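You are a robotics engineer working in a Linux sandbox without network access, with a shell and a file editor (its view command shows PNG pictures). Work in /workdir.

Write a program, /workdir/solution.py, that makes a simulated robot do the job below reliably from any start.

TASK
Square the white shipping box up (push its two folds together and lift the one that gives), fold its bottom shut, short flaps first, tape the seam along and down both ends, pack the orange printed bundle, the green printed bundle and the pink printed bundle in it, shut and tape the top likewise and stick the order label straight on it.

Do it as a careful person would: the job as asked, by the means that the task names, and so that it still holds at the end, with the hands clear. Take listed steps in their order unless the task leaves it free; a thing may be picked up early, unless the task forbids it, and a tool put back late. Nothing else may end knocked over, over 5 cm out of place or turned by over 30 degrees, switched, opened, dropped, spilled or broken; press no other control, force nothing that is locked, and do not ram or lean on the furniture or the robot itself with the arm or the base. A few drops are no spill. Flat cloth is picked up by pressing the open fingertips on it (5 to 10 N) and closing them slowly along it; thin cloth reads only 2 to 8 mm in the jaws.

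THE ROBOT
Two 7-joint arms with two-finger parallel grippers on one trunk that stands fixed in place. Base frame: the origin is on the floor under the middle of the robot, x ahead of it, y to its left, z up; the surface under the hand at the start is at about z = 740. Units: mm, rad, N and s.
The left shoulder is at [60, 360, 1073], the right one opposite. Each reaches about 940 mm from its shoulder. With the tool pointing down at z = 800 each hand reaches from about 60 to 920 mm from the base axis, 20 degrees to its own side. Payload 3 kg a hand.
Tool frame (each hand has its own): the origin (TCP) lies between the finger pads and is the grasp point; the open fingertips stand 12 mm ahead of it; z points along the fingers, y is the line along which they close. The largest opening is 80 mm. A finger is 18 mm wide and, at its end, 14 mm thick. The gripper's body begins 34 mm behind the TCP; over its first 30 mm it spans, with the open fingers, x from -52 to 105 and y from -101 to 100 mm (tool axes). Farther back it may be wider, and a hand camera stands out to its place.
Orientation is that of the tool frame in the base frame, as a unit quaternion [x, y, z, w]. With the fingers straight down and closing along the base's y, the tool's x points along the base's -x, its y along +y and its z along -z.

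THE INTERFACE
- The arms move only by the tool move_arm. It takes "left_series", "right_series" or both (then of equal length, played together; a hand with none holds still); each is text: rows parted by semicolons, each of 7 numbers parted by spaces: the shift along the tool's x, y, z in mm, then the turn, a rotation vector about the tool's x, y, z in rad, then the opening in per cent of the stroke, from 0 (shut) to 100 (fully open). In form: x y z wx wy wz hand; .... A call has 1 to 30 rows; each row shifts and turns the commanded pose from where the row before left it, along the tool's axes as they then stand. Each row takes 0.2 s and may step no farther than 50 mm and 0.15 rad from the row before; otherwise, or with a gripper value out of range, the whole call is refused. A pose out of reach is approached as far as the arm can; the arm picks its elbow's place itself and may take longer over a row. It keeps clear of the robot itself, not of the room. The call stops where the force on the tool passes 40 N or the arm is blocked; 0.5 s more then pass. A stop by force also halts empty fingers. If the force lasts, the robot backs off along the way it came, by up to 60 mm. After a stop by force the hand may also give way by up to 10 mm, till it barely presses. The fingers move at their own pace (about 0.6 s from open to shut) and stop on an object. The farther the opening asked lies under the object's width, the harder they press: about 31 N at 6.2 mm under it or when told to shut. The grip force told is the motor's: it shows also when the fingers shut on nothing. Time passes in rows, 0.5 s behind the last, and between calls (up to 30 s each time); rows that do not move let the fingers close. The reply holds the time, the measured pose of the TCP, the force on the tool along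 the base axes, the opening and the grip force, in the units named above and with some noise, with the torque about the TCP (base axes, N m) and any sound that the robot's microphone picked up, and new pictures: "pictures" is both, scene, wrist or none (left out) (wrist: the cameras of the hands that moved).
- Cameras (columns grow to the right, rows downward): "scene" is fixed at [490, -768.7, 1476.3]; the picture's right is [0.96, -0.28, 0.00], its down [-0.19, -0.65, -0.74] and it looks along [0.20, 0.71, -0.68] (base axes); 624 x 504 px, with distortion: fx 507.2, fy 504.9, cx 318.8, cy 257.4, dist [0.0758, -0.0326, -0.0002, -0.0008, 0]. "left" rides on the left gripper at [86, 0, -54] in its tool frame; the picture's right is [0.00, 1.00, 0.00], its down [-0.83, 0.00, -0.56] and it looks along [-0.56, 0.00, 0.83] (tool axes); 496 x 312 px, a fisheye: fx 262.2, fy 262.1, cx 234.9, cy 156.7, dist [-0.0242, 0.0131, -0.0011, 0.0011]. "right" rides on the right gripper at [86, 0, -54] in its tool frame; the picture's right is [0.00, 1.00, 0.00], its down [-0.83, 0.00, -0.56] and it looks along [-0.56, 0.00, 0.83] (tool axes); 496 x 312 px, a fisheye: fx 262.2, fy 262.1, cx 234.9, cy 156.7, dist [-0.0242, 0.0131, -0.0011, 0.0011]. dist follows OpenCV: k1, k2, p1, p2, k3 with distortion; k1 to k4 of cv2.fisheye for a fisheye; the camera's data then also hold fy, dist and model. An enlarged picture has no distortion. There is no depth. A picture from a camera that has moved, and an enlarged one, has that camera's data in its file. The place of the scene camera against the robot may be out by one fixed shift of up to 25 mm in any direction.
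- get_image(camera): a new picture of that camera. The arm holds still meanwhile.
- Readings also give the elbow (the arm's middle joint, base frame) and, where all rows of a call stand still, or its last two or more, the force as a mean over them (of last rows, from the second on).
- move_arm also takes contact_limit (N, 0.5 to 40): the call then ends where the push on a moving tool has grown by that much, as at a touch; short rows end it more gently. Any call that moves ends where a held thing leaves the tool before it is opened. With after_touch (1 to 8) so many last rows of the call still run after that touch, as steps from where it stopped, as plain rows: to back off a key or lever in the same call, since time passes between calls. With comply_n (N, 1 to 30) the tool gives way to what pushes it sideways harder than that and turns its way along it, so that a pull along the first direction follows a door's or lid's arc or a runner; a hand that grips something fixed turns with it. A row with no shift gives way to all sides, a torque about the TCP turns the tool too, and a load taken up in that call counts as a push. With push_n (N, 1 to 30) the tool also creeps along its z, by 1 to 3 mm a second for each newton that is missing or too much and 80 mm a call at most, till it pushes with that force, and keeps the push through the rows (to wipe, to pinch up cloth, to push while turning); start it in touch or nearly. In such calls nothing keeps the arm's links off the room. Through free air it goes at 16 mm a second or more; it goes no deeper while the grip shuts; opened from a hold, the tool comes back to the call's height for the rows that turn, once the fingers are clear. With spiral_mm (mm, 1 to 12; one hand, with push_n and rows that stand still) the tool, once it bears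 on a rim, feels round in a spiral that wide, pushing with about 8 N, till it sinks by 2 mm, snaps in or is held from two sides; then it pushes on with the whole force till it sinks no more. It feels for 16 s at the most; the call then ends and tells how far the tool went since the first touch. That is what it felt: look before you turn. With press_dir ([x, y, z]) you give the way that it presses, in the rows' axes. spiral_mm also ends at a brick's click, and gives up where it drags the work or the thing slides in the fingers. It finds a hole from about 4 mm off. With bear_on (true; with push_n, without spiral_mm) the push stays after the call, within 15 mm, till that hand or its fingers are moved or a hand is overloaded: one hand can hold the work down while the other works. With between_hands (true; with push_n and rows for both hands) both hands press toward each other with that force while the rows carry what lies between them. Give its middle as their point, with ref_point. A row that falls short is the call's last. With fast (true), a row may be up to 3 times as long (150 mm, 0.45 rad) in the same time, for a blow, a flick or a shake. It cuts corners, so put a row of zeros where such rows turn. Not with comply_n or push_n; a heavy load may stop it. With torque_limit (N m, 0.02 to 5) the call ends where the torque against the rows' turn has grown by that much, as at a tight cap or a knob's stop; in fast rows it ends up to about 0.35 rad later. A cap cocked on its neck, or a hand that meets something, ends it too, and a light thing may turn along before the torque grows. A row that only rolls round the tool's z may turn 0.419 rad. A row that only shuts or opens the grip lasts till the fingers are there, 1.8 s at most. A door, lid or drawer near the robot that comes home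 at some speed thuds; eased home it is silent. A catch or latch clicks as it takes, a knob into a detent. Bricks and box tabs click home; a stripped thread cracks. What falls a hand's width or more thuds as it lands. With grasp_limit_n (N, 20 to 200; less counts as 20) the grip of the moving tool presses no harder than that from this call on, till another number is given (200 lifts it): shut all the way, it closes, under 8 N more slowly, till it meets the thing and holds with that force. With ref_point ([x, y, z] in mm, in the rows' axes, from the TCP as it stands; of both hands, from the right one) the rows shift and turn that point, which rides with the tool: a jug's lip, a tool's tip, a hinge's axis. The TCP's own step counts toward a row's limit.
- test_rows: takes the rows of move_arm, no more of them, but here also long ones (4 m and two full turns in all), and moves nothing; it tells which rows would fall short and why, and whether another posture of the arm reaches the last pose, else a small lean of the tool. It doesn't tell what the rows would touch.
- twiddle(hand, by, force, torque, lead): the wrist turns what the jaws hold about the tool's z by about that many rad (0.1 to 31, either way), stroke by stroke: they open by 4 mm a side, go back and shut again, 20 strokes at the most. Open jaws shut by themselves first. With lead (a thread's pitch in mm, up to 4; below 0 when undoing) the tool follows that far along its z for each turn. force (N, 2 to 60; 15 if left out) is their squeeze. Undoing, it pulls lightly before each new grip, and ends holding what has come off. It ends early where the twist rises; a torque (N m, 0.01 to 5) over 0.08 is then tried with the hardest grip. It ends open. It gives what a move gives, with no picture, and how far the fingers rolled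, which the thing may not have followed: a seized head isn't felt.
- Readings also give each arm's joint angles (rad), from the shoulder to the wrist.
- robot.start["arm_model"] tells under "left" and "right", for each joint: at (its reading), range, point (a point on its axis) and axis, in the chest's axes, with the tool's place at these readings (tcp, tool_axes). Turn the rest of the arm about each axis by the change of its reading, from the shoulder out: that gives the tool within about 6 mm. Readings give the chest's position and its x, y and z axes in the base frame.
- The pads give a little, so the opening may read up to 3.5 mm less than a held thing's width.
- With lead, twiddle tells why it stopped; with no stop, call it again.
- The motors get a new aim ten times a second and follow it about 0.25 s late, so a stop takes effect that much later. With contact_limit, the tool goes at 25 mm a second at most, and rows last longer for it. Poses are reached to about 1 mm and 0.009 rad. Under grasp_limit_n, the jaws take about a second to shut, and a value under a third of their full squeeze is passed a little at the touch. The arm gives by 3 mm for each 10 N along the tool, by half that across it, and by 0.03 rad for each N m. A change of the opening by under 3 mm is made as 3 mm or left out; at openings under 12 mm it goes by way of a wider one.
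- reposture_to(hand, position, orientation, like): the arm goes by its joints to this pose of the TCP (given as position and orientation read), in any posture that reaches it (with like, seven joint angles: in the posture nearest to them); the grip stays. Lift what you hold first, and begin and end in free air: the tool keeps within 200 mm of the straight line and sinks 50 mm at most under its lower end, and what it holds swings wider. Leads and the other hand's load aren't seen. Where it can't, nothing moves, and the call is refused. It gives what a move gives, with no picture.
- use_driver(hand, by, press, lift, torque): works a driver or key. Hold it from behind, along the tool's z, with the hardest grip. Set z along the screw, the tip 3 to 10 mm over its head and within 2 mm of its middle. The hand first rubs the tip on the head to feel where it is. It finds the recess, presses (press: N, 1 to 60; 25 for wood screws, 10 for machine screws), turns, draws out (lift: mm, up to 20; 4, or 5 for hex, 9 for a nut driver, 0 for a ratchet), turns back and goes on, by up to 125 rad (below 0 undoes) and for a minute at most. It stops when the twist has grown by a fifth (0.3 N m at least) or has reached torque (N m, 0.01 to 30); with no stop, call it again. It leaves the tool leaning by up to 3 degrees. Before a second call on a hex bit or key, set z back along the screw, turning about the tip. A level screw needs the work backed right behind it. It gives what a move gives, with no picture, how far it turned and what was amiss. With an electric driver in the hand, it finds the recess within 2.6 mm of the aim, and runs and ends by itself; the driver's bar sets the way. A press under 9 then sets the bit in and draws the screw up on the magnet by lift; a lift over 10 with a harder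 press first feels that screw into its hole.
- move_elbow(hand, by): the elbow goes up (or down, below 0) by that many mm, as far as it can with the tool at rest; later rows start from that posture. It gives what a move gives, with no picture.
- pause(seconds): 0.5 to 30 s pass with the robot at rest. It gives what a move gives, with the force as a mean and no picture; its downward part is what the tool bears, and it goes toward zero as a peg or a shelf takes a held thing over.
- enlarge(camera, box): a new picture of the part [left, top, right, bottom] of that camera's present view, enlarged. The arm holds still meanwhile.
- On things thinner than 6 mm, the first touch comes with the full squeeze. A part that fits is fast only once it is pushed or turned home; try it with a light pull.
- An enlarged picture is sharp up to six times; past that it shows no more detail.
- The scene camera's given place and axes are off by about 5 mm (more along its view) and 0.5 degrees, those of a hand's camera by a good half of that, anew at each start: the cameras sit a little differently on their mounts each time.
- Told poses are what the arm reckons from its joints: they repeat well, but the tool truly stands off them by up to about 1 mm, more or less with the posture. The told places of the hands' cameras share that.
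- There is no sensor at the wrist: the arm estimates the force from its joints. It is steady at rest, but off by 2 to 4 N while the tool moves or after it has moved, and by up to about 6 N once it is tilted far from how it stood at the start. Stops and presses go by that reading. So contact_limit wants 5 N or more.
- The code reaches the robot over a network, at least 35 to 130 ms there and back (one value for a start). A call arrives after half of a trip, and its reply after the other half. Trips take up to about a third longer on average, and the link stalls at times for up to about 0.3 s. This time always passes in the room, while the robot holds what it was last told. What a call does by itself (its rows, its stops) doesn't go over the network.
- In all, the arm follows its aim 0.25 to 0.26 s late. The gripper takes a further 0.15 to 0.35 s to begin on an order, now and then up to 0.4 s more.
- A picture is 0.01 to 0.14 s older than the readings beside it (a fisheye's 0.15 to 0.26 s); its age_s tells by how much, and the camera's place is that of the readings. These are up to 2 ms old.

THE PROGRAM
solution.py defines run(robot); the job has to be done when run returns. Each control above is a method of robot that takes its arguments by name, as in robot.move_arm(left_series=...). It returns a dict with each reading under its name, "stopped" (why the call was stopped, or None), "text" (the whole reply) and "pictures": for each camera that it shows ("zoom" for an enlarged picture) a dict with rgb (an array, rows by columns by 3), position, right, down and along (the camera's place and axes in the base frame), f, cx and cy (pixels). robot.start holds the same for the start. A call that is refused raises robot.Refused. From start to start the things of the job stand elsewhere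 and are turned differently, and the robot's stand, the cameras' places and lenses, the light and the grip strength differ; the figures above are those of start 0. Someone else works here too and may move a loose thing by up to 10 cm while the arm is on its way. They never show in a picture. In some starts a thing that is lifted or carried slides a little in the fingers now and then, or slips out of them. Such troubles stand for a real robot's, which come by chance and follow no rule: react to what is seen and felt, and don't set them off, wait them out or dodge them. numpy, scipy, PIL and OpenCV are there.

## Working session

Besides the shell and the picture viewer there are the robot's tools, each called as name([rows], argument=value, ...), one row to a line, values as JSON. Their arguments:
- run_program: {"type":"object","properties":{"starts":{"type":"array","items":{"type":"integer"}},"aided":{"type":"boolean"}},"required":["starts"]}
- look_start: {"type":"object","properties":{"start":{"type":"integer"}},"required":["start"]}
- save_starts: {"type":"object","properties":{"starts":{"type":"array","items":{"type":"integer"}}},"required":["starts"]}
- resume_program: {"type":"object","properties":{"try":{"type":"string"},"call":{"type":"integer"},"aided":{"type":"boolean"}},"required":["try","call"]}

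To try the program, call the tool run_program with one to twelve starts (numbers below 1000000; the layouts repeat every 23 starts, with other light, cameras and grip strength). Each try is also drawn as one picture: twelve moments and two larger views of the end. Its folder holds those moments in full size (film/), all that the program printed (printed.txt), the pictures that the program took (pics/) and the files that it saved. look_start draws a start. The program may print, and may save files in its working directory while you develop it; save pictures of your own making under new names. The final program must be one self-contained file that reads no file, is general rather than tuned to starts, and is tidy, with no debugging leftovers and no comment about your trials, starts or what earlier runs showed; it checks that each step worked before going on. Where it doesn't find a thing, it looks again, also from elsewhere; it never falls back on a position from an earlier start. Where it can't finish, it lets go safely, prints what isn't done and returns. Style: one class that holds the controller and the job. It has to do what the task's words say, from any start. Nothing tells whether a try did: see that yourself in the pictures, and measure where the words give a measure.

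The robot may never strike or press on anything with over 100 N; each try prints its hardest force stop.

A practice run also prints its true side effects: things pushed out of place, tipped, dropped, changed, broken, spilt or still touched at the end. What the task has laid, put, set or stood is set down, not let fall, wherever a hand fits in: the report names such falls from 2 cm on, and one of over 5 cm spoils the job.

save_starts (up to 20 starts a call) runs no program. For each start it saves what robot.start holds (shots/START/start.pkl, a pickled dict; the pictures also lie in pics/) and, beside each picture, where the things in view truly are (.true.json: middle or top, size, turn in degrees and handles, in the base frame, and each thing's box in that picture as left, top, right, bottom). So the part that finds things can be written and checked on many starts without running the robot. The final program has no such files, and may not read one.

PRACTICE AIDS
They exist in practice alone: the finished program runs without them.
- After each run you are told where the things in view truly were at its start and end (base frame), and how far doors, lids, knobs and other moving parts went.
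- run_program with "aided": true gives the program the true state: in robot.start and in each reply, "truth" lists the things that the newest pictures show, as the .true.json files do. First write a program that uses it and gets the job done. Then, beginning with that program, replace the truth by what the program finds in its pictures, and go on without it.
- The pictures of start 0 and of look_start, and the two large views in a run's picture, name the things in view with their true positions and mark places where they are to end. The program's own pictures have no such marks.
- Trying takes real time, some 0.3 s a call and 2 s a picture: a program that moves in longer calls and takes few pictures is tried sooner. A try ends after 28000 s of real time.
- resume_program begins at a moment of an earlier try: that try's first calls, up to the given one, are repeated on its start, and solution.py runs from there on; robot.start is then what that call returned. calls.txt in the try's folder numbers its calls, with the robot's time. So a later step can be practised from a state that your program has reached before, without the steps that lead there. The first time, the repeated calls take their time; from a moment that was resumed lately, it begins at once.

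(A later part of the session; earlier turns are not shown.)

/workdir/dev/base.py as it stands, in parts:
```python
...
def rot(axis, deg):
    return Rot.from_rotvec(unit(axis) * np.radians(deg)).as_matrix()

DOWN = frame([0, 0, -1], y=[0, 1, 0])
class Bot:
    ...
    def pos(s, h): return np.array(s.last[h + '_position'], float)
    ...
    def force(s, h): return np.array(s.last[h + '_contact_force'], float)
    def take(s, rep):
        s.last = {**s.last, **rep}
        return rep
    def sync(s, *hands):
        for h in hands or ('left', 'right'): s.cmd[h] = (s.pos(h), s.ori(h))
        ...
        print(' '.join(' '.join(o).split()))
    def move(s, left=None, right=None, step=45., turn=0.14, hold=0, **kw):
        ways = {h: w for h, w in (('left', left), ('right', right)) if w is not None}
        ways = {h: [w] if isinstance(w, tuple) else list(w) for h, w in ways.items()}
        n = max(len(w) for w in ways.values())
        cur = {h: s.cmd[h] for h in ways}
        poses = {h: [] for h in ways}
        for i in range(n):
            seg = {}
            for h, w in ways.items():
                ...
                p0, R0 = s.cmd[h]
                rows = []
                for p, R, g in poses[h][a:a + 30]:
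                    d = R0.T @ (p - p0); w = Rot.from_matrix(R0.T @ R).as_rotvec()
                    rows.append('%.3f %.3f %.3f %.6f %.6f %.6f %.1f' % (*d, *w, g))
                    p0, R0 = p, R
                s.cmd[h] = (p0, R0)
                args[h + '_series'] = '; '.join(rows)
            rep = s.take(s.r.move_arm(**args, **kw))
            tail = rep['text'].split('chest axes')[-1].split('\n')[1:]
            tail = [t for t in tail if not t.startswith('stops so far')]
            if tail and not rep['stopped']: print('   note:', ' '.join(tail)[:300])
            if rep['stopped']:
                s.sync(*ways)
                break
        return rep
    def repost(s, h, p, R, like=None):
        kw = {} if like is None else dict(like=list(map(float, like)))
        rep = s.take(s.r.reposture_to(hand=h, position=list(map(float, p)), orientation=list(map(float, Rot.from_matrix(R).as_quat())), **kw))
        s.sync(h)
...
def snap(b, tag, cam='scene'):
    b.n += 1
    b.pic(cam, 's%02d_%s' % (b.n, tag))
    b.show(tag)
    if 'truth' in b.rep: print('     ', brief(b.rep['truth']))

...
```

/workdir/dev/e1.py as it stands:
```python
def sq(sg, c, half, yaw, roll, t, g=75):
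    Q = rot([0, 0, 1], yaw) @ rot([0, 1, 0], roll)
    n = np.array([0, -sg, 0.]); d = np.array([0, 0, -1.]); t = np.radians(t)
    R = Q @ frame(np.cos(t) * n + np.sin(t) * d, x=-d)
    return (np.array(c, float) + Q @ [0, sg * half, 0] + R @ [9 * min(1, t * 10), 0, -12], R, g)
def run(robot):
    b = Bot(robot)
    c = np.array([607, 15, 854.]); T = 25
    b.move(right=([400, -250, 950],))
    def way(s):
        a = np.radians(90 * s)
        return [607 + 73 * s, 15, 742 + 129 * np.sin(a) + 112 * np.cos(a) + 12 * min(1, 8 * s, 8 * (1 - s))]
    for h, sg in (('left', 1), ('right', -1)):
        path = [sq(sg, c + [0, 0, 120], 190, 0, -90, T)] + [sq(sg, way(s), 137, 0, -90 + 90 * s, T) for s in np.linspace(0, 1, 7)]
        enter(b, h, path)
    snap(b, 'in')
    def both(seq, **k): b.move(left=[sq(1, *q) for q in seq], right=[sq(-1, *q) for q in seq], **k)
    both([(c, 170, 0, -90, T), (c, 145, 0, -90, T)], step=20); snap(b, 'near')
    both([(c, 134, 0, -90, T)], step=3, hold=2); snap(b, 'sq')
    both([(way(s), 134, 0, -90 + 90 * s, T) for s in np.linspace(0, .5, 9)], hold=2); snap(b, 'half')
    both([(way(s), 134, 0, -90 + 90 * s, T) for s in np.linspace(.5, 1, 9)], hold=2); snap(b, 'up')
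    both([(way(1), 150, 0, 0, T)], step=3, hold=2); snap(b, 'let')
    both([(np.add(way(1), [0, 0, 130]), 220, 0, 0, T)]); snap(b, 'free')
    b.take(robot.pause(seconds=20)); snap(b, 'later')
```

View /tmp/m.png

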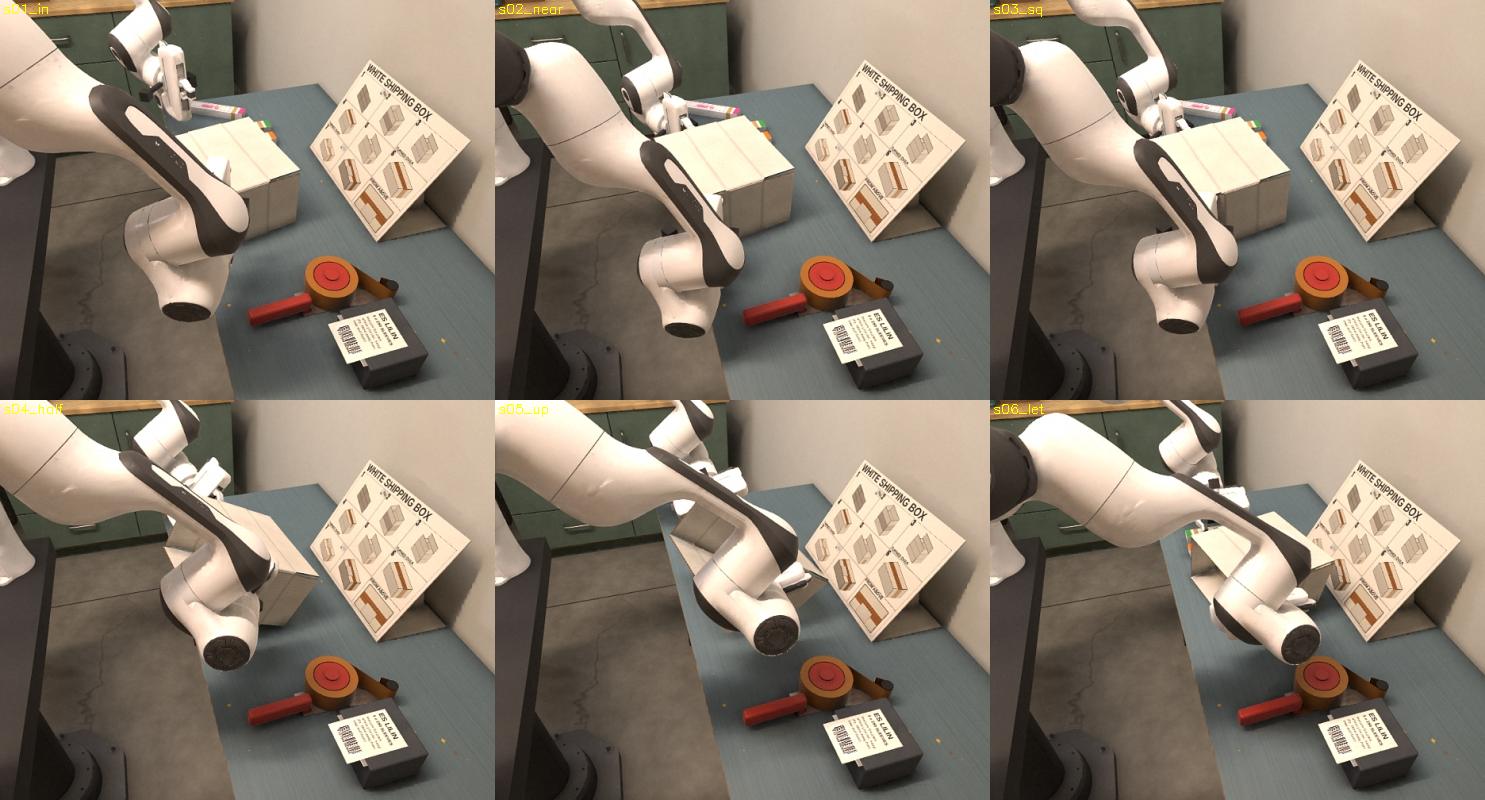

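```bash
cd /workdir; python3 - <<'E'
s=open('dev/e1.py').read()
s=s.replace("b.move(right=([400, -250, 950],))","b.move(right=[([420, -70, 900],), ([450, -300, 1100],)], left=[(None,), ([450, 380, 1100],)]); snap(b, 'clear')")
s=s.replace("path = [sq(sg, c + [0, 0, 120], 190, 0, -90, T)]","path = [sq(sg, c + [0, 0, 250], 260, 0, -90, T)]")
open('dev/e1.py','w').write(s)
E
cat dev/base.py dev/e1.py > solution.py
```

```text
(no output)
```

resume_program(try="016_start0", call=46, aided=true)

```text
start 0: the program ran to its end; ended at 202 s after 19 calls; force stops 0; side effects: none; picture: runs/018_start0/film.png
truly, at the start (base frame, mm): white shipping box middle [703.0, 70.0, 742.0], turned -90.0 degrees; orange printed bundle middle [728.0, 265.0, 754.0], turned 1.0 degrees; white shipping box inside top [663.0, 70.0, 823.0], turned -90.0 degrees; green printed bundle middle [734.0, 340.0, 754.0], turned -1.0 degrees; pink printed bundle middle [692.0, 502.0, 754.0], turned 147.0 degrees; order label middle [773.0, -465.0, 815.0], turned -90.0 degrees; white shipping box right bottom flap middle [621.0, -145.0, 745.0], turned to -0.0 degrees (shut 90.0, open 0.0); white shipping box right wall middle [703.0, -145.0, 745.0], turned to 2.0 degrees (shut 90.0, open 0.0); red tape gun middle [742.0, -326.0, 769.0], turned 2.0 degrees; white shipping box back bottom flap middle [617.0, -90.0, 751.0], turned to 0.0 degrees (shut 90.0, open 0.0); white shipping box back wall middle [703.0, -90.0, 751.0], turned to 178.0 degrees (shut 90.0, open 0.0); white shipping box right top flap middle [785.0, -145.0, 745.0], turned to -0.0 degrees (shut 90.0, open 0.0); white shipping box back top flap middle [789.0, -90.0, 751.0], turned to 0.0 degrees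 (shut 90.0, open 0.0); white shipping box left bottom flap middle [621.0, 125.0, 748.0], turned to 0.0 degrees (shut 90.0, open 0.0); label feeder middle [799.0, -465.0, 777.0], turned -90.0 degrees; white shipping box left wall middle [703.0, 125.0, 748.0], turned to 2.0 degrees (shut 90.0, open 0.0)
truly, at the end (base frame, mm): white shipping box middle [569.0, 15.0, 866.0], turned -90.0 degrees; orange printed bundle middle [728.0, 265.0, 754.0], turned 1.0 degrees; white shipping box inside top [651.0, 15.0, 906.0], turned -90.0 degrees; green printed bundle middle [734.0, 340.0, 754.0], turned -1.0 degrees; pink printed bundle middle [692.0, 502.0, 754.0], turned 147.0 degrees; order label middle [773.0, -465.0, 815.0], turned -90.0 degrees; white shipping box left bottom flap middle [651.0, 151.0, 949.0], turned to 0.3 degrees (shut 90.0, open 0.0); white shipping box right bottom flap middle [651.0, -121.0, 949.0], turned to 1.4 degrees (shut 90.0, open 0.0); white shipping box left wall middle [651.0, 152.0, 866.0], turned to 90.0 degrees (shut 90.0, open 0.0); white shipping box right wall middle [651.0, -122.0, 866.0], turned to 90.0 degrees (shut 90.0, open 0.0); white shipping box back bottom flap middle [733.0, 15.0, 953.0], turned to 0.0 degrees (shut 90.0, open 0.0); white shipping box left top flap middle [651.0, 152.0, 784.0], turned to 0.0 degrees (shut 90.0, open 0.0); white shipping box right top flap middle [651.0, -122.0, 784.0], turned to 0.0 degrees (shut 90.0, open 0.0); white shipping box front bottom flap middle [570.0, 15.0, 953.0], turned to 1.2 degrees (shut 90.0, open 0.0); white shipping box back wall middle [733.0, 15.0, 866.0], turned to 90.0 degrees (shut 90.0, open 0.0); red tape gun middle [742.0, -326.0, 769.0], turned 2.0 degrees
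truly, parts that move: white shipping box right bottom flap turns from 90 (shut) to 0 (open) degrees: -0 at the start, -0 to 1.5 on the way, 1.4 at the end; white shipping box right wall turns from 90 (shut) to 0 (open) degrees: 2 at the start, 2 to 90.5 on the way, 90 at the end; white shipping box back bottom flap turns from 90 (shut) to 0 (open) degrees: 0 at the start, 0 to 0 on the way, 0 at the end; white shipping box back wall turns from 90 (shut) to 0 (open) degrees: 178 at the start, 89.5 to 178 on the way, 90 at the end; white shipping box right top flap turns from 90 (shut) to 0 (open) degrees: -0 at the start, -0 to -0 on the way, 0 at the end; white shipping box back top flap turns from 90 (shut) to 0 (open) degrees: 0 at the start, 0 to 0.2 on the way, 0.2 at the end; white shipping box left bottom flap turns from 90 (shut) to 0 (open) degrees: 0 at the start, 0 to 0.3 on the way, 0.3 at the end; white shipping box left wall turns from 90 (shut) to 0 (open) degrees: 2 at the start, 2 to 90.5 on the way, 90 at the end
clear t=156 L[ 450 380 1100] f[ 0.3 0.5 -0.5] w0 e1 R[ 448 -300 1099] f[-1.9 -0.4 -6.1] w64 e2
      BOX[607, 14, 742] y-90 t0 Bw=90 bbf=0 btf=0 lbf=0 ltf=0 lw=90 rbf=2 rtf=0 rw=90
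   enter left [-0.63 -0.02  0.42  2.4   1.74  1.42 -0.82] 
   enter right [ 0.25 -0.03 -0.39  2.41  1.78  1.36 -0.83] 
in t=166 L[ 594 282 1104] f[-3.2 3.6 -4.1] w0 e1 R[ 594 -252 1104] f[-2. -0.2 -4.9] w64 e0
      BOX[607, 14, 742] y-90 t0 Bw=90 bbf=0 btf=0 lbf=0 ltf=0 lw=90 rbf=2 rtf=0 rw=90
near t=170 L[594 169 853] f[-2.6 5.9 -6.8] w60 e2 R[ 595 -139 854] f[-3.3 -3.2 -3.9] w60 e2
      BOX[607, 15, 742] y-90 t0 Bw=90 bbf=0 btf=0 fbf=1 lbf=0 ltf=0 lw=90 rbf=2 rtf=0 rw=90
sq t=172 L[595 168 853] f[-3.9 26.4 -2.6] w60 e12 R[ 596 -139 853] f[ -4. -23.1 -1.1] w60 e13
      BOX[608, 15, 742] y-90 t0 Bw=90 bbf=0 btf=0 fbf=1 lbf=0 ltf=0 lw=90 rbf=2 rtf=0 rw=90
half t=175 L[636 168 933] f[-2.5 23.4 -5.6] w60 e12 R[ 637 -139 933] f[ -2.5 -21.1 -4. ] w60 e13
      BOX[566, 14, 845] y-90 t45 Bw=90 bbf=0 btf=0 fbf=1 lbf=0 ltf=0 lw=90 rbf=2 rtf=0 rw=90
up t=177 L[682 168 884] f[-2.1 20.1 -4.7] w60 e12 R[ 684 -139 884] f[ -2. -19.4 -2.4] w60 e13
      BOX[571, 15, 871] y-90 t90 Bw=90 bbf=0 btf=0 fbf=1 lbf=0 ltf=0 lw=90 rbf=2 rtf=0 rw=90
let t=180 L[680 172 884] f[-2.1 0.5 -4.7] w60 e0 R[ 682 -143 884] f[-2.4 -0.1 -1.9] w60 e2
      BOX[569, 15, 866] y-90 t90 Bw=90 bbf=0 btf=0 fbf=1 lbf=0 ltf=0 lw=90 rbf=1 rtf=0 rw=90
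free t=181 L[ 679 242 1013] f[-2. 2.1 -4.8] w60 e1 R[ 680 -213 1014] f[-1.6 -0.1 -2.4] w60 e1
      BOX[569, 15, 866] y-90 t90 Bw=90 bbf=0 fbf=1 lbf=0 ltf=0 lw=90 rbf=1 rtf=0 rw=90
later t=202 L[ 680 242 1014] f[-2.5 2.3 -4.5] w60 e0 R[ 680 -213 1014] f[-1.7 -0.3 -2. ] w60 e1
      BOX[569, 15, 866] y-90 t90 Bw=90 bbf=0 fbf=1 lbf=0 ltf=0 lw=90 rbf=1 rtf=0 rw=90
```

```bash
cd /workdir; cat > dev/e1.py <<'E'
def run(robot):
    b = Bot(robot)
    c = np.array([651, 15, 909.])
    for h, sg in (('left', 1), ('right', -1)):
        b.move(**{h: (c + [0, sg * 240, 200], DOWN, 100)})
    def f(sg, v, w):
        return (c + [25, sg * (135 - v + 40), w + 12], DOWN, 100)
    def both(seq, **k): b.move(left=[f(1, *q) for q in seq], right=[f(-1, *q) for q in seq], **k)
    both([(-30, 120), (-30, 42)]); snap(b, 'near')
    both([(30, 42), (30, 0)], step=8, hold=1); snap(b, 'f90')
    both([(30, 42)], step=8, hold=1); snap(b, 'rel')
    both([(30, 0), (28, -20)], step=8, hold=1); snap(b, 'f125')
    both([(30, 42)], step=8, hold=1); snap(b, 'rel')
    both([(30, 0), (28, -20), (25, -30)], step=4, hold=1); snap(b, 'f140')
    both([(30, 0), (30, 42)], step=8, hold=1); snap(b, 'rel')
    both([(30, 0), (28, -20), (25, -30)], step=4, hold=1); b.take(robot.pause(seconds=30))
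    both([(30, 0), (30, 42)], step=8, hold=1); snap(b, 'rel')
    both([(0, 150)]); b.take(robot.pause(seconds=10)); snap(b, 'later')
E
cat dev/base.py dev/e1.py > solution.py; tail -1 runs/018_start0/calls.txt
```

```text
65 201.8 s get_image
```

resume_program(try="018_start0", call=65, aided=true)

```text
start 0: the program ran to its end; ended at 279 s after 23 calls; force stops 0; side effects: none; picture: runs/019_start0/film.png
truly, at the start (base frame, mm): white shipping box middle [703.0, 70.0, 742.0], turned -90.0 degrees; orange printed bundle middle [728.0, 265.0, 754.0], turned 1.0 degrees; white shipping box inside top [663.0, 70.0, 823.0], turned -90.0 degrees; green printed bundle middle [734.0, 340.0, 754.0], turned -1.0 degrees; pink printed bundle middle [692.0, 502.0, 754.0], turned 147.0 degrees; order label middle [773.0, -465.0, 815.0], turned -90.0 degrees; white shipping box right bottom flap middle [621.0, -145.0, 745.0], turned to -0.0 degrees (shut 90.0, open 0.0); white shipping box right wall middle [703.0, -145.0, 745.0], turned to 2.0 degrees (shut 90.0, open 0.0); red tape gun middle [742.0, -326.0, 769.0], turned 2.0 degrees; white shipping box back bottom flap middle [617.0, -90.0, 751.0], turned to 0.0 degrees (shut 90.0, open 0.0); white shipping box back wall middle [703.0, -90.0, 751.0], turned to 178.0 degrees (shut 90.0, open 0.0); white shipping box right top flap middle [785.0, -145.0, 745.0], turned to -0.0 degrees (shut 90.0, open 0.0); white shipping box back top flap middle [789.0, -90.0, 751.0], turned to 0.0 degrees (shut 90.0, open 0.0); white shipping box left bottom flap middle [621.0, 125.0, 748.0], turned to 0.0 degrees (shut 90.0, open 0.0); label feeder middle [799.0, -465.0, 777.0], turned -90.0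 degrees; white shipping box left wall middle [703.0, 125.0, 748.0], turned to 2.0 degrees (shut 90.0, open 0.0)
truly, at the end (base frame, mm): white shipping box middle [570.0, 14.0, 866.0], turned -89.0 degrees; orange printed bundle middle [728.0, 265.0, 754.0], turned 1.0 degrees; white shipping box inside top [652.0, 15.0, 906.0], turned -89.0 degrees; green printed bundle middle [734.0, 340.0, 754.0], turned -1.0 degrees; pink printed bundle middle [692.0, 502.0, 754.0], turned 147.0 degrees; order label middle [773.0, -465.0, 815.0], turned -90.0 degrees; white shipping box right bottom flap middle [654.0, -82.0, 914.0], turned to 81.2 degrees (shut 90.0, open 0.0); white shipping box left bottom flap middle [650.0, 111.0, 913.0], turned to 82.6 degrees (shut 90.0, open 0.0); white shipping box right wall middle [654.0, -123.0, 866.0], turned to 89.1 degrees (shut 90.0, open 0.0); white shipping box left wall middle [650.0, 151.0, 866.0], turned to 89.1 degrees (shut 90.0, open 0.0); white shipping box back bottom flap middle [734.0, 14.0, 953.0], turned to 0.0 degrees (shut 90.0, open 0.0); white shipping box front bottom flap middle [570.0, 14.0, 953.0], turned to -0.8 degrees (shut 90.0, open 0.0); white shipping box back wall middle [734.0, 14.0, 866.0], turned to 90.9 degrees (shut 90.0, open 0.0); white shipping box right top flap middle [654.0, -123.0, 784.0], turned to 0.0 degrees (shut 90.0, open 0.0); white shipping box left top flap middle [650.0, 151.0, 784.0], turned to 0.0 degrees (shut 90.0, open 0.0); white shipping box back top flap middle [733.0, 14.0, 780.0], turned to 0.8 degrees (shut 90.0, open 0.0)
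truly, parts that move: white shipping box right bottom flap turns from 90 (shut) to 0 (open) degrees: -0 at the start, -0 to 134 on the way, 81.2 at the end; white shipping box right wall turns from 90 (shut) to 0 (open) degrees: 2 at the start, 2 to 90.5 on the way, 89.1 at the end; white shipping box back bottom flap turns from 90 (shut) to 0 (open) degrees: 0 at the start, 0 to 0 on the way, 0 at the end; white shipping box back wall turns from 90 (shut) to 0 (open) degrees: 178 at the start, 89.5 to 178 on the way, 90.9 at the end; white shipping box right top flap turns from 90 (shut) to 0 (open) degrees: -0 at the start, -0 to -0 on the way, 0 at the end; white shipping box back top flap turns from 90 (shut) to 0 (open) degrees: 0 at the start, -0.2 to 0.8 on the way, 0.8 at the end; white shipping box left bottom flap turns from 90 (shut) to 0 (open) degrees: 0 at the start, 0 to 137.9 on the way, 82.6 at the end; white shipping box left wall turns from 90 (shut) to 0 (open) degrees: 2 at the start, 2 to 90.5 on the way, 89.1 at the end
near t=210 L[677 220 963] f[-0.2 1. -1.1] w80 e1 R[ 676 -190 963] f[ 1.5 0.5 -0.8] w80 e1
      BOX[569, 15, 866] y-90 t90 Bw=90 bbf=0 fbf=1 lbf=0 ltf=0 lw=90 rbf=1 rtf=0 rw=90
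f90 t=214 L[676 157 924] f[ 0.9 -2.8 5.2] w80 e4 R[ 676 -128 925] f[0.1 2.9 6.1] w80 e5
      BOX[570, 13, 866] y-89 t90 Bw=91 bbf=0 btf=-0 fbf=-3 ftf=2 lbf=88 ltf=0 lw=89 rbf=85 rtf=0 rw=89
rel t=216 L[676 159 963] f[-1. 0.8 -0.6] w80 e1 R[ 676 -129 964] f[ 0.9 -0.4 0.5] w80 e1
      BOX[570, 14, 866] y-89 t90 Bw=91 bbf=0 btf=0 fbf=-1 lbf=49 ltf=0 lw=89 rbf=50 rtf=0 rw=89
f125 t=218 L[676 161 904] f[-1.4 0. 7.3] w80 e3 R[ 677 -132 903] f[ 1.2 -0.2 4.2] w80 e3
      BOX[570, 14, 866] y-89 t90 Bw=91 bbf=0 btf=0 fbf=-1 lbf=122 ltf=0 lw=89 rbf=120 rtf=0 rw=89
rel t=221 L[676 160 963] f[-1. 0.2 0.5] w80 e1 R[ 676 -130 964] f[ 1. -0.4 0.1] w80 e1
      BOX[570, 14, 866] y-89 t90 Bw=91 bbf=0 btf=0 fbf=-1 lbf=63 ltf=0 lw=89 rbf=62 rtf=0 rw=89
f140 t=226 L[676 164 894] f[ 0. -2. 4.5] w80 e3 R[ 677 -135 894] f[0.2 1.4 4.3] w80 e3
      BOX[571, 14, 866] y-89 t90 Bw=91 bbf=0 btf=1 fbf=-1 lbf=138 ltf=0 lw=89 rbf=134 rtf=0 rw=89
rel t=228 L[676 160 964] f[-0.4 0.4 -2.3] w80 e1 R[ 677 -130 964] f[-0.3 -0.6 -0.6] w80 e1
      BOX[571, 14, 866] y-89 t90 Bw=91 bbf=0 btf=1 fbf=-1 lbf=72 ltf=0 lw=89 rbf=70 rtf=0 rw=89
rel t=267 L[676 160 964] f[-1. 0.3 -0.4] w80 e1 R[ 676 -130 964] f[ 1. 0. -0.7] w80 e2
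      BOX[570, 14, 866] y-89 t90 Bw=91 bbf=0 btf=1 fbf=-1 lbf=83 ltf=0 lw=89 rbf=81 rtf=0 rw=89
later t=279 L[ 676 190 1073] f[-0.4 -0.3 -0.4] w80 e2 R[ 677 -160 1072] f[1.4 0.1 0.4] w80 e1
      BOX[570, 14, 866] y-89 t90 Bw=91 bbf=0 btf=1 fbf=-1 lbf=83 ltf=0 lw=89 rbf=81 rtf=0 rw=89
```

```bash
cd /workdir; cat > dev/e1.py <<'E'
def run(robot):
    b = Bot(robot)
    c = np.array([652, 14, 913.])
    b.move(left=([560, 400, 1080],))
    def f(sg, v, w):
        return (c + [sg * (80 - v + 9), 0, w + 12], DOWN, 0)
    def go(sg, seq, **k): b.move(right=[f(sg, *q) for q in seq], **k)
    go(-1, [(-30, 140), (-30, 70)]); snap(b, 'near')
    go(-1, [(-3, 70), (15, 55)], step=8, hold=1); snap(b, 'a')
    go(-1, [(35, 35)], step=8, hold=1); snap(b, 'b')
    go(-1, [(45, 4)], step=8, hold=1); snap(b, 'c')
    go(-1, [(60, 4), (60, -25)], step=4, hold=1, contact_limit=15); snap(b, 'd')
    b.take(robot.pause(seconds=30))
    go(-1, [(60, 100)], step=8, hold=1); snap(b, 'rel')
    b.take(robot.pause(seconds=30)); snap(b, 'later')
E
cat dev/base.py dev/e1.py > solution.py; tail -1 runs/019_start0/calls.txt
```

```text
88 279.3 s get_image
```

resume_program(try="019_start0", call=88, aided=true)

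```text
start 0: the program ran to its end; ended at 356 s after 16 calls; force stops 1, the hardest at 40 N; side effects: none; picture: runs/020_start0/film.png
truly, at the start (base frame, mm): white shipping box middle [703.0, 70.0, 742.0], turned -90.0 degrees; orange printed bundle middle [728.0, 265.0, 754.0], turned 1.0 degrees; white shipping box inside top [663.0, 70.0, 823.0], turned -90.0 degrees; green printed bundle middle [734.0, 340.0, 754.0], turned -1.0 degrees; pink printed bundle middle [692.0, 502.0, 754.0], turned 147.0 degrees; order label middle [773.0, -465.0, 815.0], turned -90.0 degrees; white shipping box right bottom flap middle [621.0, -145.0, 745.0], turned to -0.0 degrees (shut 90.0, open 0.0); white shipping box right wall middle [703.0, -145.0, 745.0], turned to 2.0 degrees (shut 90.0, open 0.0); red tape gun middle [742.0, -326.0, 769.0], turned 2.0 degrees; white shipping box back bottom flap middle [617.0, -90.0, 751.0], turned to 0.0 degrees (shut 90.0, open 0.0); white shipping box back wall middle [703.0, -90.0, 751.0], turned to 178.0 degrees (shut 90.0, open 0.0); white shipping box right top flap middle [785.0, -145.0, 745.0], turned to -0.0 degrees (shut 90.0, open 0.0); white shipping box back top flap middle [789.0, -90.0, 751.0], turned to 0.0 degrees (shut 90.0, open 0.0); white shipping box left bottom flap middle [621.0, 125.0, 748.0], turned to 0.0 degrees (shut 90.0, open 0.0); label feeder middle [799.0, -465.0, 777.0], turned -90.0 degrees; white shipping box left wall middle [703.0, 125.0, 748.0], turned to 2.0 degrees (shut 90.0, open 0.0)
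truly, at the end (base frame, mm): white shipping box middle [626.0, 19.0, 866.0], turned -90.0 degrees; orange printed bundle middle [728.0, 265.0, 754.0], turned 1.0 degrees; white shipping box inside top [708.0, 19.0, 906.0], turned -90.0 degrees; green printed bundle middle [734.0, 340.0, 754.0], turned -1.0 degrees; pink printed bundle middle [692.0, 502.0, 754.0], turned 147.0 degrees; order label middle [773.0, -465.0, 815.0], turned -90.0 degrees; white shipping box front bottom flap middle [627.0, 19.0, 953.0], turned to 1.4 degrees (shut 90.0, open 0.0); white shipping box right bottom flap middle [710.0, -81.0, 915.0], turned to 80.8 degrees (shut 90.0, open 0.0); white shipping box left bottom flap middle [706.0, 113.0, 914.0], turned to 82.4 degrees (shut 90.0, open 0.0); white shipping box back bottom flap middle [790.0, 13.0, 953.0], turned to 0.0 degrees (shut 90.0, open 0.0); white shipping box right wall middle [709.0, -121.0, 866.0], turned to 87.7 degrees (shut 90.0, open 0.0); white shipping box left wall middle [708.0, 153.0, 866.0], turned to 87.7 degrees (shut 90.0, open 0.0); white shipping box back wall middle [790.0, 13.0, 866.0], turned to 92.3 degrees (shut 90.0, open 0.0); white shipping box front top flap middle [626.0, 19.0, 780.0], turned to -0.7 degrees (shut 90.0, open 0.0); white shipping box right top flap middle [709.0, -121.0, 784.0], turned to 0.0 degrees (shut 90.0, open 0.0); white shipping box left top flap middle [708.0, 153.0, 784.0], turned to 0.0 degrees (shut 90.0, open 0.0)
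truly, parts that move: white shipping box right bottom flap turns from 90 (shut) to 0 (open) degrees: -0 at the start, -0 to 134 on the way, 80.8 at the end; white shipping box right wall turns from 90 (shut) to 0 (open) degrees: 2 at the start, 2 to 90 on the way, 87.7 at the end; white shipping box back bottom flap turns from 90 (shut) to 0 (open) degrees: 0 at the start, 0 to 0 on the way, 0 at the end; white shipping box back wall turns from 90 (shut) to 0 (open) degrees: 178 at the start, 90 to 178 on the way, 92.3 at the end; white shipping box right top flap turns from 90 (shut) to 0 (open) degrees: -0 at the start, -0 to -0 on the way, 0 at the end; white shipping box back top flap turns from 90 (shut) to 0 (open) degrees: 0 at the start, -0.2 to 0.8 on the way, 0.8 at the end; white shipping box left bottom flap turns from 90 (shut) to 0 (open) degrees: 0 at the start, 0 to 137.9 on the way, 82.4 at the end; white shipping box left wall turns from 90 (shut) to 0 (open) degrees: 2 at the start, 2 to 90 on the way, 87.7 at the end
near t=284 L[ 561 400 1080] f[0.2 1.3 0.8] w80 e1 R[533 13 996] f[ 1.4 0.8 -0.3] w0 e2
      BOX[570, 14, 866] y-89 t90 Bw=91 bbf=0 fbf=-1 ftf=1 lbf=83 ltf=0 lw=89 rbf=81 rtf=0 rw=89
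a t=287 L[ 561 400 1080] f[0. 1.1 0.8] w80 e1 R[578 14 981] f[ 0.3 0.3 -0.7] w0 e1
      BOX[588, 16, 866] y-89 t90 Bw=92 bbf=0 fbf=2 ftf=1 lbf=82 ltf=0 lw=88 rbf=81 rtf=0 rw=88
b t=289 L[ 561 400 1080] f[0. 1.2 0.8] w80 e1 R[598 14 961] f[-0.9 0.6 0.1] w0 e1
      BOX[608, 18, 866] y-90 t90 Bw=92 bbf=0 fbf=2 ftf=1 lbf=82 ltf=0 lw=88 rbf=81 rtf=0 rw=88
c t=290 stopped in row 6 (right hand): the force on the tool passed it L[ 561 400 1080] f[-0.2 1.4 0. ] w80 e1 R[611 14 958] f[-0.5 -1.1 3.1] w9 e0
      BOX[622, 19, 866] y-90 t90 Bw=92 bbf=0 fbf=1 ftf=-0 lbf=82 ltf=0 lw=88 rbf=81 rtf=0 rw=88
d t=292 stopped in row 4 (right hand): the force on the tool changed b L[ 561 400 1080] f[-0.4 1.3 0.1] w80 e1 R[616 14 958] f[-0.5 -0.2 1.3] w0 e0
      BOX[626, 19, 866] y-90 t90 Bw=92 bbf=0 fbf=2 ftf=-1 lbf=82 ltf=0 lw=88 rbf=81 rtf=0 rw=88
rel t=325 L[ 561 400 1080] f[-0.1 1.2 0.2] w80 e1 R[ 623 14 1025] f[ 0.1 -1. -0.5] w0 e0
      BOX[626, 19, 866] y-90 t90 Bw=92 bbf=0 fbf=1 ftf=-1 lbf=82 ltf=0 lw=88 rbf=81 rtf=0 rw=88
later t=356 L[ 561 400 1080] f[-0.2 1.2 0. ] w80 e1 R[ 623 14 1025] f[ 0.1 -1. -0.5] w0 e0
      BOX[626, 19, 866] y-90 t90 Bw=92 bbf=0 fbf=1 ftf=-1 lbf=82 ltf=0 lw=88 rbf=81 rtf=0 rw=88
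```

```bash
cd /workdir; cat > dev/e1.py <<'E'
def run(robot):
    b = Bot(robot)
    c = np.array([652, 14, 913.])
    print(b.last['left_joint angles'], b.last['right_joint angles'])
    b.move(right=([520, -60, 1080], DOWN, 0), left=[([700, 300, 1080], rot([0, 0, 1], -90) @ DOWN, 0)]); print(b.last['left_joint angles'])
    sgn = -1 if b.last['left_joint angles'][6] < -0.5 else 1
    b.move(left=[([700, 300, 1080], rot([0, 0, 1], a * sgn) @ DOWN, 0) for a in (0, 90, 180)]); print(b.last['left_joint angles'])
    RL = rot([0, 1, 0], 8) @ rot([0, 0, 1], 180) @ DOWN; RR = rot([0, 1, 0], -12) @ DOWN
    def f(sg, v, w):
        R = RL if sg > 0 else RR
        return (c + [sg * (80 - v), 0, w] + R @ [9, 0, -12], R, 0)
    def go(seq, **k): b.move(left=[f(1, *q) for q in seq], right=[f(-1, *q) for q in seq], **k)
    go([(-25, 140), (-25, 65)]); snap(b, 'near')
    go([(4, 65)], step=4, hold=2); snap(b, 'a')
    go([(9, 65)], step=2, hold=2); snap(b, 'b')
    b.take(robot.pause(seconds=10)); snap(b, 'b2')
    go([(15, 62)], step=2, hold=2); snap(b, 'c')
    go([(22, 55)], step=2, hold=2); snap(b, 'd')
    go([(30, 30), (30, 3)], step=4, hold=2); snap(b, 'e')
    go([(30, -6)], step=2, hold=2); snap(b, 'f')
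    for n in (1, 3, 8):
        go([(30, -2)], step=6)
        for i in range(n): b.take(robot.pause(seconds=30))
        go([(25, 80)], step=8, hold=2); snap(b, 'rel%d' % n)
E
cat dev/base.py dev/e1.py > solution.py
```

```text
(no output)
```

resume_program(try="019_start0", call=88, aided=true)

```text
start 0: the program ran to its end; ended at 704 s after 40 calls; force stops 0; side effects: none; picture: runs/021_start0/film.png
truly, at the start (base frame, mm): white shipping box middle [703.0, 70.0, 742.0], turned -90.0 degrees; orange printed bundle middle [728.0, 265.0, 754.0], turned 1.0 degrees; white shipping box inside top [663.0, 70.0, 823.0], turned -90.0 degrees; green printed bundle middle [734.0, 340.0, 754.0], turned -1.0 degrees; pink printed bundle middle [692.0, 502.0, 754.0], turned 147.0 degrees; order label middle [773.0, -465.0, 815.0], turned -90.0 degrees; white shipping box right bottom flap middle [621.0, -145.0, 745.0], turned to -0.0 degrees (shut 90.0, open 0.0); white shipping box right wall middle [703.0, -145.0, 745.0], turned to 2.0 degrees (shut 90.0, open 0.0); red tape gun middle [742.0, -326.0, 769.0], turned 2.0 degrees; white shipping box back bottom flap middle [617.0, -90.0, 751.0], turned to 0.0 degrees (shut 90.0, open 0.0); white shipping box back wall middle [703.0, -90.0, 751.0], turned to 178.0 degrees (shut 90.0, open 0.0); white shipping box right top flap middle [785.0, -145.0, 745.0], turned to -0.0 degrees (shut 90.0, open 0.0); white shipping box back top flap middle [789.0, -90.0, 751.0], turned to 0.0 degrees (shut 90.0, open 0.0); white shipping box left bottom flap middle [621.0, 125.0, 748.0], turned to 0.0 degrees (shut 90.0, open 0.0); label feeder middle [799.0, -465.0, 777.0], turned -90.0 degrees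; white shipping box left wall middle [703.0, 125.0, 748.0], turned to 2.0 degrees (shut 90.0, open 0.0)
truly, at the end (base frame, mm): white shipping box middle [570.0, 14.0, 866.0], turned -89.0 degrees; orange printed bundle middle [728.0, 265.0, 754.0], turned 1.0 degrees; white shipping box inside top [652.0, 15.0, 906.0], turned -89.0 degrees; green printed bundle middle [734.0, 340.0, 754.0], turned -1.0 degrees; pink printed bundle middle [692.0, 502.0, 754.0], turned 147.0 degrees; order label middle [773.0, -465.0, 815.0], turned -90.0 degrees; white shipping box front bottom flap middle [570.0, 14.0, 953.0], turned to -0.8 degrees (shut 90.0, open 0.0); white shipping box back bottom flap middle [734.0, 14.0, 953.0], turned to 0.0 degrees (shut 90.0, open 0.0); white shipping box left bottom flap middle [650.0, 111.0, 913.0], turned to 82.6 degrees (shut 90.0, open 0.0); white shipping box right bottom flap middle [654.0, -82.0, 914.0], turned to 81.2 degrees (shut 90.0, open 0.0); white shipping box back wall middle [734.0, 14.0, 866.0], turned to 90.9 degrees (shut 90.0, open 0.0); white shipping box left wall middle [650.0, 151.0, 866.0], turned to 89.1 degrees (shut 90.0, open 0.0); white shipping box right wall middle [654.0, -123.0, 866.0], turned to 89.1 degrees (shut 90.0, open 0.0); white shipping box front top flap middle [571.0, 14.0, 780.0], turned to 0.9 degrees (shut 90.0, open 0.0); white shipping box back top flap middle [733.0, 14.0, 780.0], turned to 0.8 degrees (shut 90.0, open 0.0); white shipping box left top flap middle [650.0, 151.0, 784.0], turned to 0.0 degrees (shut 90.0, open 0.0)
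truly, parts that move: white shipping box right bottom flap turns from 90 (shut) to 0 (open) degrees: -0 at the start, -0 to 81.2 on the way, 81.2 at the end; white shipping box right wall turns from 90 (shut) to 0 (open) degrees: 2 at the start, 2 to 89.1 on the way, 89.1 at the end; white shipping box back bottom flap turns from 90 (shut) to 0 (open) degrees: 0 at the start, 0 to 0 on the way, 0 at the end; white shipping box back wall turns from 90 (shut) to 0 (open) degrees: 178 at the start, 90.9 to 178 on the way, 90.9 at the end; white shipping box right top flap turns from 90 (shut) to 0 (open) degrees: -0 at the start, -0 to -0 on the way, 0 at the end; white shipping box back top flap turns from 90 (shut) to 0 (open) degrees: 0 at the start, 0 to 0.8 on the way, 0.8 at the end; white shipping box left bottom flap turns from 90 (shut) to 0 (open) degrees: 0 at the start, 0 to 82.6 on the way, 82.6 at the end; white shipping box left wall turns from 90 (shut) to 0 (open) degrees: 2 at the start, 2 to 89.1 on the way, 89.1 at the end
[-0.079, 0.297, 0.394, 1.696, -0.12, 1.173, 0.346] [0.649, 0.325, -0.386, 1.658, 0.131, 1.182, 0.232]
[-0.382, 0.325, 0.546, 1.669, -0.178, 1.194, -1.367]
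[-0.539, 0.363, 0.737, 1.665, -0.262, 1.211, -2.892]
near t=294 L[ 754 65 1065] f[-0.5 0. -0.5] w0 e93 R[ 534 3 1067] f[ 1. 0. -0.4] w0 e80
      BOX[570, 14, 866] y-89 t90 Bw=91 bbf=0 btf=1 fbf=-1 ftf=1 lbf=83 ltf=0 lw=89 rbf=81 rw=89
a t=296 L[ 725 65 1065] f[-0.5 0. -0.8] w0 e93 R[ 562 3 1065] f[ 0.4 -0.4 -0.9] w0 e78
      BOX[570, 14, 866] y-89 t90 Bw=91 bbf=0 btf=1 fbf=-1 ftf=1 lbf=83 ltf=0 lw=89 rbf=81 rw=89
b t=298 L[ 721 65 1065] f[ 0.5 -0.2 -0.7] w0 e92 R[ 568 2 1065] f[ 0.2 -0.1 -1.4] w0 e78
      BOX[570, 14, 866] y-89 t90 Bw=91 bbf=0 btf=1 fbf=-1 ftf=1 lbf=83 ltf=0 lw=89 rbf=81 rw=89
b2 t=309 L[ 721 65 1065] f[ 0.4 -0.3 -0.7] w0 e92 R[ 568 2 1065] f[ 0. -0.1 -1.4] w0 e78
      BOX[570, 14, 866] y-89 t90 Bw=91 bbf=0 btf=1 fbf=-1 ftf=1 lbf=83 ltf=0 lw=89 rbf=81 rw=89
c t=311 L[ 715 65 1061] f[-0.4 -0.4 0.3] w0 e92 R[ 573 3 1062] f[ 0.8 0.2 -0.7] w0 e78
      BOX[570, 14, 866] y-89 t90 Bw=91 bbf=0 btf=1 fbf=-1 ftf=1 lbf=83 ltf=0 lw=89 rbf=81 rw=89
d t=314 L[ 708 65 1054] f[0. 0.3 0.4] w0 e92 R[ 581 3 1055] f[ 0.4 0.1 -0.6] w0 e78
      BOX[570, 14, 866] y-89 t90 Bw=91 bbf=0 btf=1 fbf=-1 ftf=1 lbf=83 ltf=0 lw=89 rbf=81 rw=89
e t=318 L[ 701 65 1002] f[ 0.1 -1.3 1.2] w0 e92 R[ 587 3 1002] f[ 0.4 -0.2 0.5] w0 e77
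      BOX[570, 14, 866] y-89 t90 Bw=91 bbf=0 btf=1 fbf=-1 ftf=1 lbf=83 ltf=0 lw=89 rbf=81 rw=89
f t=320 L[701 65 993] f[-0.1 -0.8 2. ] w0 e92 R[587 3 993] f[ 0.2 0. -0.1] w0 e77
      BOX[570, 14, 866] y-89 t90 Bw=91 bbf=0 btf=1 fbf=-1 ftf=1 lbf=83 ltf=0 lw=89 rbf=81 rw=89
rel1 t=354 L[ 704 65 1079] f[ 0.1 -0.1 0.2] w0 e92 R[ 584 2 1080] f[ 1.2 -0.3 -1.3] w0 e78
      BOX[570, 14, 866] y-89 t90 Bw=91 bbf=0 btf=1 fbf=-1 ftf=1 lbf=83 ltf=0 lw=89 rbf=81 rw=89
rel3 t=453 L[ 704 66 1079] f[-0.5 0.8 -0.6] w0 e92 R[ 584 2 1080] f[ 0.8 -0.3 -2. ] w0 e78
      BOX[570, 14, 866] y-89 t90 Bw=91 bbf=0 btf=1 fbf=-1 ftf=1 lbf=83 ltf=0 lw=89 rbf=81 rw=89
rel8 t=704 L[ 705 66 1079] f[-1.2 0.4 -0.4] w0 e92 R[ 583 3 1080] f[ 1.5 0.1 -0.8] w0 e78
      BOX[570, 14, 866] y-89 t90 Bw=91 bbf=0 btf=1 fbf=-1 ftf=1 lbf=83 ltf=0 lw=89 rbf=81 rw=89
```

```bash
cd /workdir; python3 - <<'E'
s=open('dev/base.py').read()
s=s.replace("def move(s, left=None, right=None, step=45., turn=0.14, hold=0, **kw):","def move(s, left=None, right=None, step=45., turn=0.14, hold=0, test=False, **kw):")
s=s.replace("            rep = s.take(s.r.move_arm(**args, **kw))\n","            if test: print('   test:', s.r.test_rows(**args)['text'][:500])\n            rep = s.take(s.r.move_arm(**args, **kw))\n")
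s=s.replace("""                s.sync(*ways)
                break
""","""                s.sync(*ways)
                break
            for h in ways:
                e = np.linalg.norm(s.pos(h) - s.cmd[h][0])
                if e > 8 + np.linalg.norm(s.force(h)): print('   SHORT', h, round(e), s.pos(h), s.cmd[h][0]); s.sync(h)
""")
open('dev/base.py','w').write(s)
s=open('dev/e1.py').read()
s=s.replace("go([(-25, 140), (-25, 65)]); snap(b, 'near')","go([(-25, 140), (-25, 65)], test=True); snap(b, 'near'); print(b.last['text']); return")
open('dev/e1.py','w').write(s)
E
cat dev/base.py dev/e1.py > solution.py
```

```text
(no output)
```

resume_program(try="019_start0", call=88)

```text
start 0: the program ran to its end; ended at 294 s after 6 calls; force stops 0; side effects: none; picture: runs/022_start0/film.png
truly, at the start (base frame, mm): white shipping box middle [703.0, 70.0, 742.0], turned -90.0 degrees; orange printed bundle middle [728.0, 265.0, 754.0], turned 1.0 degrees; white shipping box inside top [663.0, 70.0, 823.0], turned -90.0 degrees; green printed bundle middle [734.0, 340.0, 754.0], turned -1.0 degrees; pink printed bundle middle [692.0, 502.0, 754.0], turned 147.0 degrees; order label middle [773.0, -465.0, 815.0], turned -90.0 degrees; white shipping box right bottom flap middle [621.0, -145.0, 745.0], turned to -0.0 degrees (shut 90.0, open 0.0); white shipping box right wall middle [703.0, -145.0, 745.0], turned to 2.0 degrees (shut 90.0, open 0.0); red tape gun middle [742.0, -326.0, 769.0], turned 2.0 degrees; white shipping box back bottom flap middle [617.0, -90.0, 751.0], turned to 0.0 degrees (shut 90.0, open 0.0); white shipping box back wall middle [703.0, -90.0, 751.0], turned to 178.0 degrees (shut 90.0, open 0.0); white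 shipping box right top flap middle [785.0, -145.0, 745.0], turned to -0.0 degrees (shut 90.0, open 0.0); white shipping box back top flap middle [789.0, -90.0, 751.0], turned to 0.0 degrees (shut 90.0, open 0.0); white shipping box left bottom flap middle [621.0, 125.0, 748.0], turned to 0.0 degrees (shut 90.0, open 0.0); label feeder middle [799.0, -465.0, 777.0], turned -90.0 degrees; white shipping box left wall middle [703.0, 125.0, 748.0], turned to 2.0 degrees (shut 90.0, open 0.0)
truly, at the end (base frame, mm): white shipping box middle [570.0, 14.0, 866.0], turned -89.0 degrees; orange printed bundle middle [728.0, 265.0, 754.0], turned 1.0 degrees; white shipping box inside top [652.0, 15.0, 906.0], turned -89.0 degrees; green printed bundle middle [734.0, 340.0, 754.0], turned -1.0 degrees; pink printed bundle middle [692.0, 502.0, 754.0], turned 147.0 degrees; order label middle [773.0, -465.0, 815.0], turned -90.0 degrees; white shipping box front bottom flap middle [570.0, 14.0, 953.0], turned to -0.8 degrees (shut 90.0, open 0.0); white shipping box back bottom flap middle [734.0, 14.0, 953.0], turned to 0.0 degrees (shut 90.0, open 0.0); white shipping box left bottom flap middle [650.0, 111.0, 913.0], turned to 82.6 degrees (shut 90.0, open 0.0); white shipping box back wall middle [734.0, 14.0, 866.0], turned to 90.9 degrees (shut 90.0, open 0.0); white shipping box right bottom flap middle [654.0, -82.0, 914.0], turned to 81.2 degrees (shut 90.0, open 0.0); white shipping box left wall middle [650.0, 151.0, 866.0], turned to 89.1 degrees (shut 90.0, open 0.0); white shipping box right wall middle [654.0, -123.0, 866.0], turned to 89.1 degrees (shut 90.0, open 0.0); white shipping box front top flap middle [571.0, 14.0, 780.0], turned to 0.9 degrees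 (shut 90.0, open 0.0); white shipping box back top flap middle [733.0, 14.0, 780.0], turned to 0.8 degrees (shut 90.0, open 0.0); white shipping box left top flap middle [650.0, 151.0, 784.0], turned to 0.0 degrees (shut 90.0, open 0.0)
truly, parts that move: white shipping box right bottom flap turns from 90 (shut) to 0 (open) degrees: -0 at the start, -0 to 81.2 on the way, 81.2 at the end; white shipping box right wall turns from 90 (shut) to 0 (open) degrees: 2 at the start, 2 to 89.1 on the way, 89.1 at the end; white shipping box back bottom flap turns from 90 (shut) to 0 (open) degrees: 0 at the start, 0 to 0 on the way, 0 at the end; white shipping box back wall turns from 90 (shut) to 0 (open) degrees: 178 at the start, 90.9 to 178 on the way, 90.9 at the end; white shipping box right top flap turns from 90 (shut) to 0 (open) degrees: -0 at the start, -0 to -0 on the way, 0 at the end; white shipping box back top flap turns from 90 (shut) to 0 (open) degrees: 0 at the start, 0 to 0.8 on the way, 0.8 at the end; white shipping box left bottom flap turns from 90 (shut) to 0 (open) degrees: 0 at the start, 0 to 82.6 on the way, 82.6 at the end; white shipping box left wall turns from 90 (shut) to 0 (open) degrees: 2 at the start, 2 to 89.1 on the way, 89.1 at the end
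[-0.079, 0.297, 0.394, 1.696, -0.12, 1.173, 0.346] [0.649, 0.325, -0.386, 1.658, 0.131, 1.182, 0.232]
[-0.379, 0.326, 0.543, 1.665, -0.178, 1.199, -1.367]
[-0.538, 0.365, 0.735, 1.663, -0.265, 1.21, -2.883]
   test: left hand would fall short: row 6, 7 (row 6: the arm is stretched; short by 11.0 mm and 0.0 rad; no clear posture reaches the last pose from here; it does with the tool turned by [-0.367, -0.367, 0.052] rad about the base axes)
   SHORT left 93 [ 754.6   65.3 1065.2] [767.6  14.  988.6]
   SHORT right 79 [ 534.4    3.1 1066.6] [535.7  14.  987.9]
near t=294 L[ 755 65 1065] f[-1. -0.4 0. ] w0 e0 R[ 534 3 1067] f[ 1.2 -0.3 -0.3] w0 e0
time: 293.9
left_position: [754.6, 65.3, 1065.2]
left_orientation: [0.998, -0.002, -0.055, -0.001]
left_contact_force: [-1.0, -0.4, 0.0]
left_ft_torque: [-0.04, -0.03, 0.02]
left_width: 0.0
left_gripper_force: 24.3
left_joint angles: [0.243, 1.093, 0.616, 0.41, -0.494, 1.803, -2.658]
left_elbow: [351.2, 239.0, 1159.1]
left hand out of reach, approached as far as the arm can: row 6 (row 6: the arm is stretched; short by 11.0 mm and 0.0 rad)
right_position: [534.4, 3.1, 1066.6]
right_orientation: [0.002, 0.996, 0.0, 0.086]
right_contact_force: [1.2, -0.3, -0.3]
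right_ft_torque: [0.02, -0.25, 0.15]
right_width: 0.0
right_gripper_force: 23.6
right_joint angles: [0.878, 0.086, -0.204, 2.014, -0.115, 0.911, 0.745]
right_elbow: [142.1, -287.9, 1380.9]
left joints allow a turn about the tool's z of: [0.873, -4.712]
right joints allow a turn about the tool's z of: [1.222, -4.363]
chest position: [-0.1, -0.0, 1073.1]
chest axes: [[1.0, 0.0, 0.0], [0.0, 1.0, 0.0], [0.0, 0.0, 1.0]]
stops so far: 2, the hardest at 49 N
```

```bash
cd /workdir; python3 - <<'E'
s=open('dev/base.py').read()
a=s.index("            tail = rep['text']"); c=s.index("            if rep['stopped']:")
s=s[:a]+"""            notes = [t for t in rep['text'].split('\\n') if not (t.split(':')[0] in rep or t.startswith('stops so far') or 'joints allow' in t or t.startswith('chest'))]
            if notes and not rep['stopped']: print('   note:', ' '.join(notes)[:300])
            if 'out of reach' in rep['text']: s.sync(*ways); break
"""+s[c:]
open('dev/base.py','w').write(s)
s=open('dev/e1.py').read()
s=s.replace(", test=True); snap(b, 'near'); print(b.last['text']); return","); snap(b, 'near')").replace("rot([0, 1, 0], 8)","rot([0, 1, 0], 0)").replace("rot([0, 1, 0], -12)","rot([0, 1, 0], -22)").replace("c + [sg * (80 - v), 0, w]","c + [sg * (80 - v), 35, w]").replace("(-25, 140), (-25, 65)","(-14, 120), (-14, 65)")
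open('dev/e1.py','w').write(s)
E
cat dev/base.py dev/e1.py > solution.py
```

```text
(no output)
```

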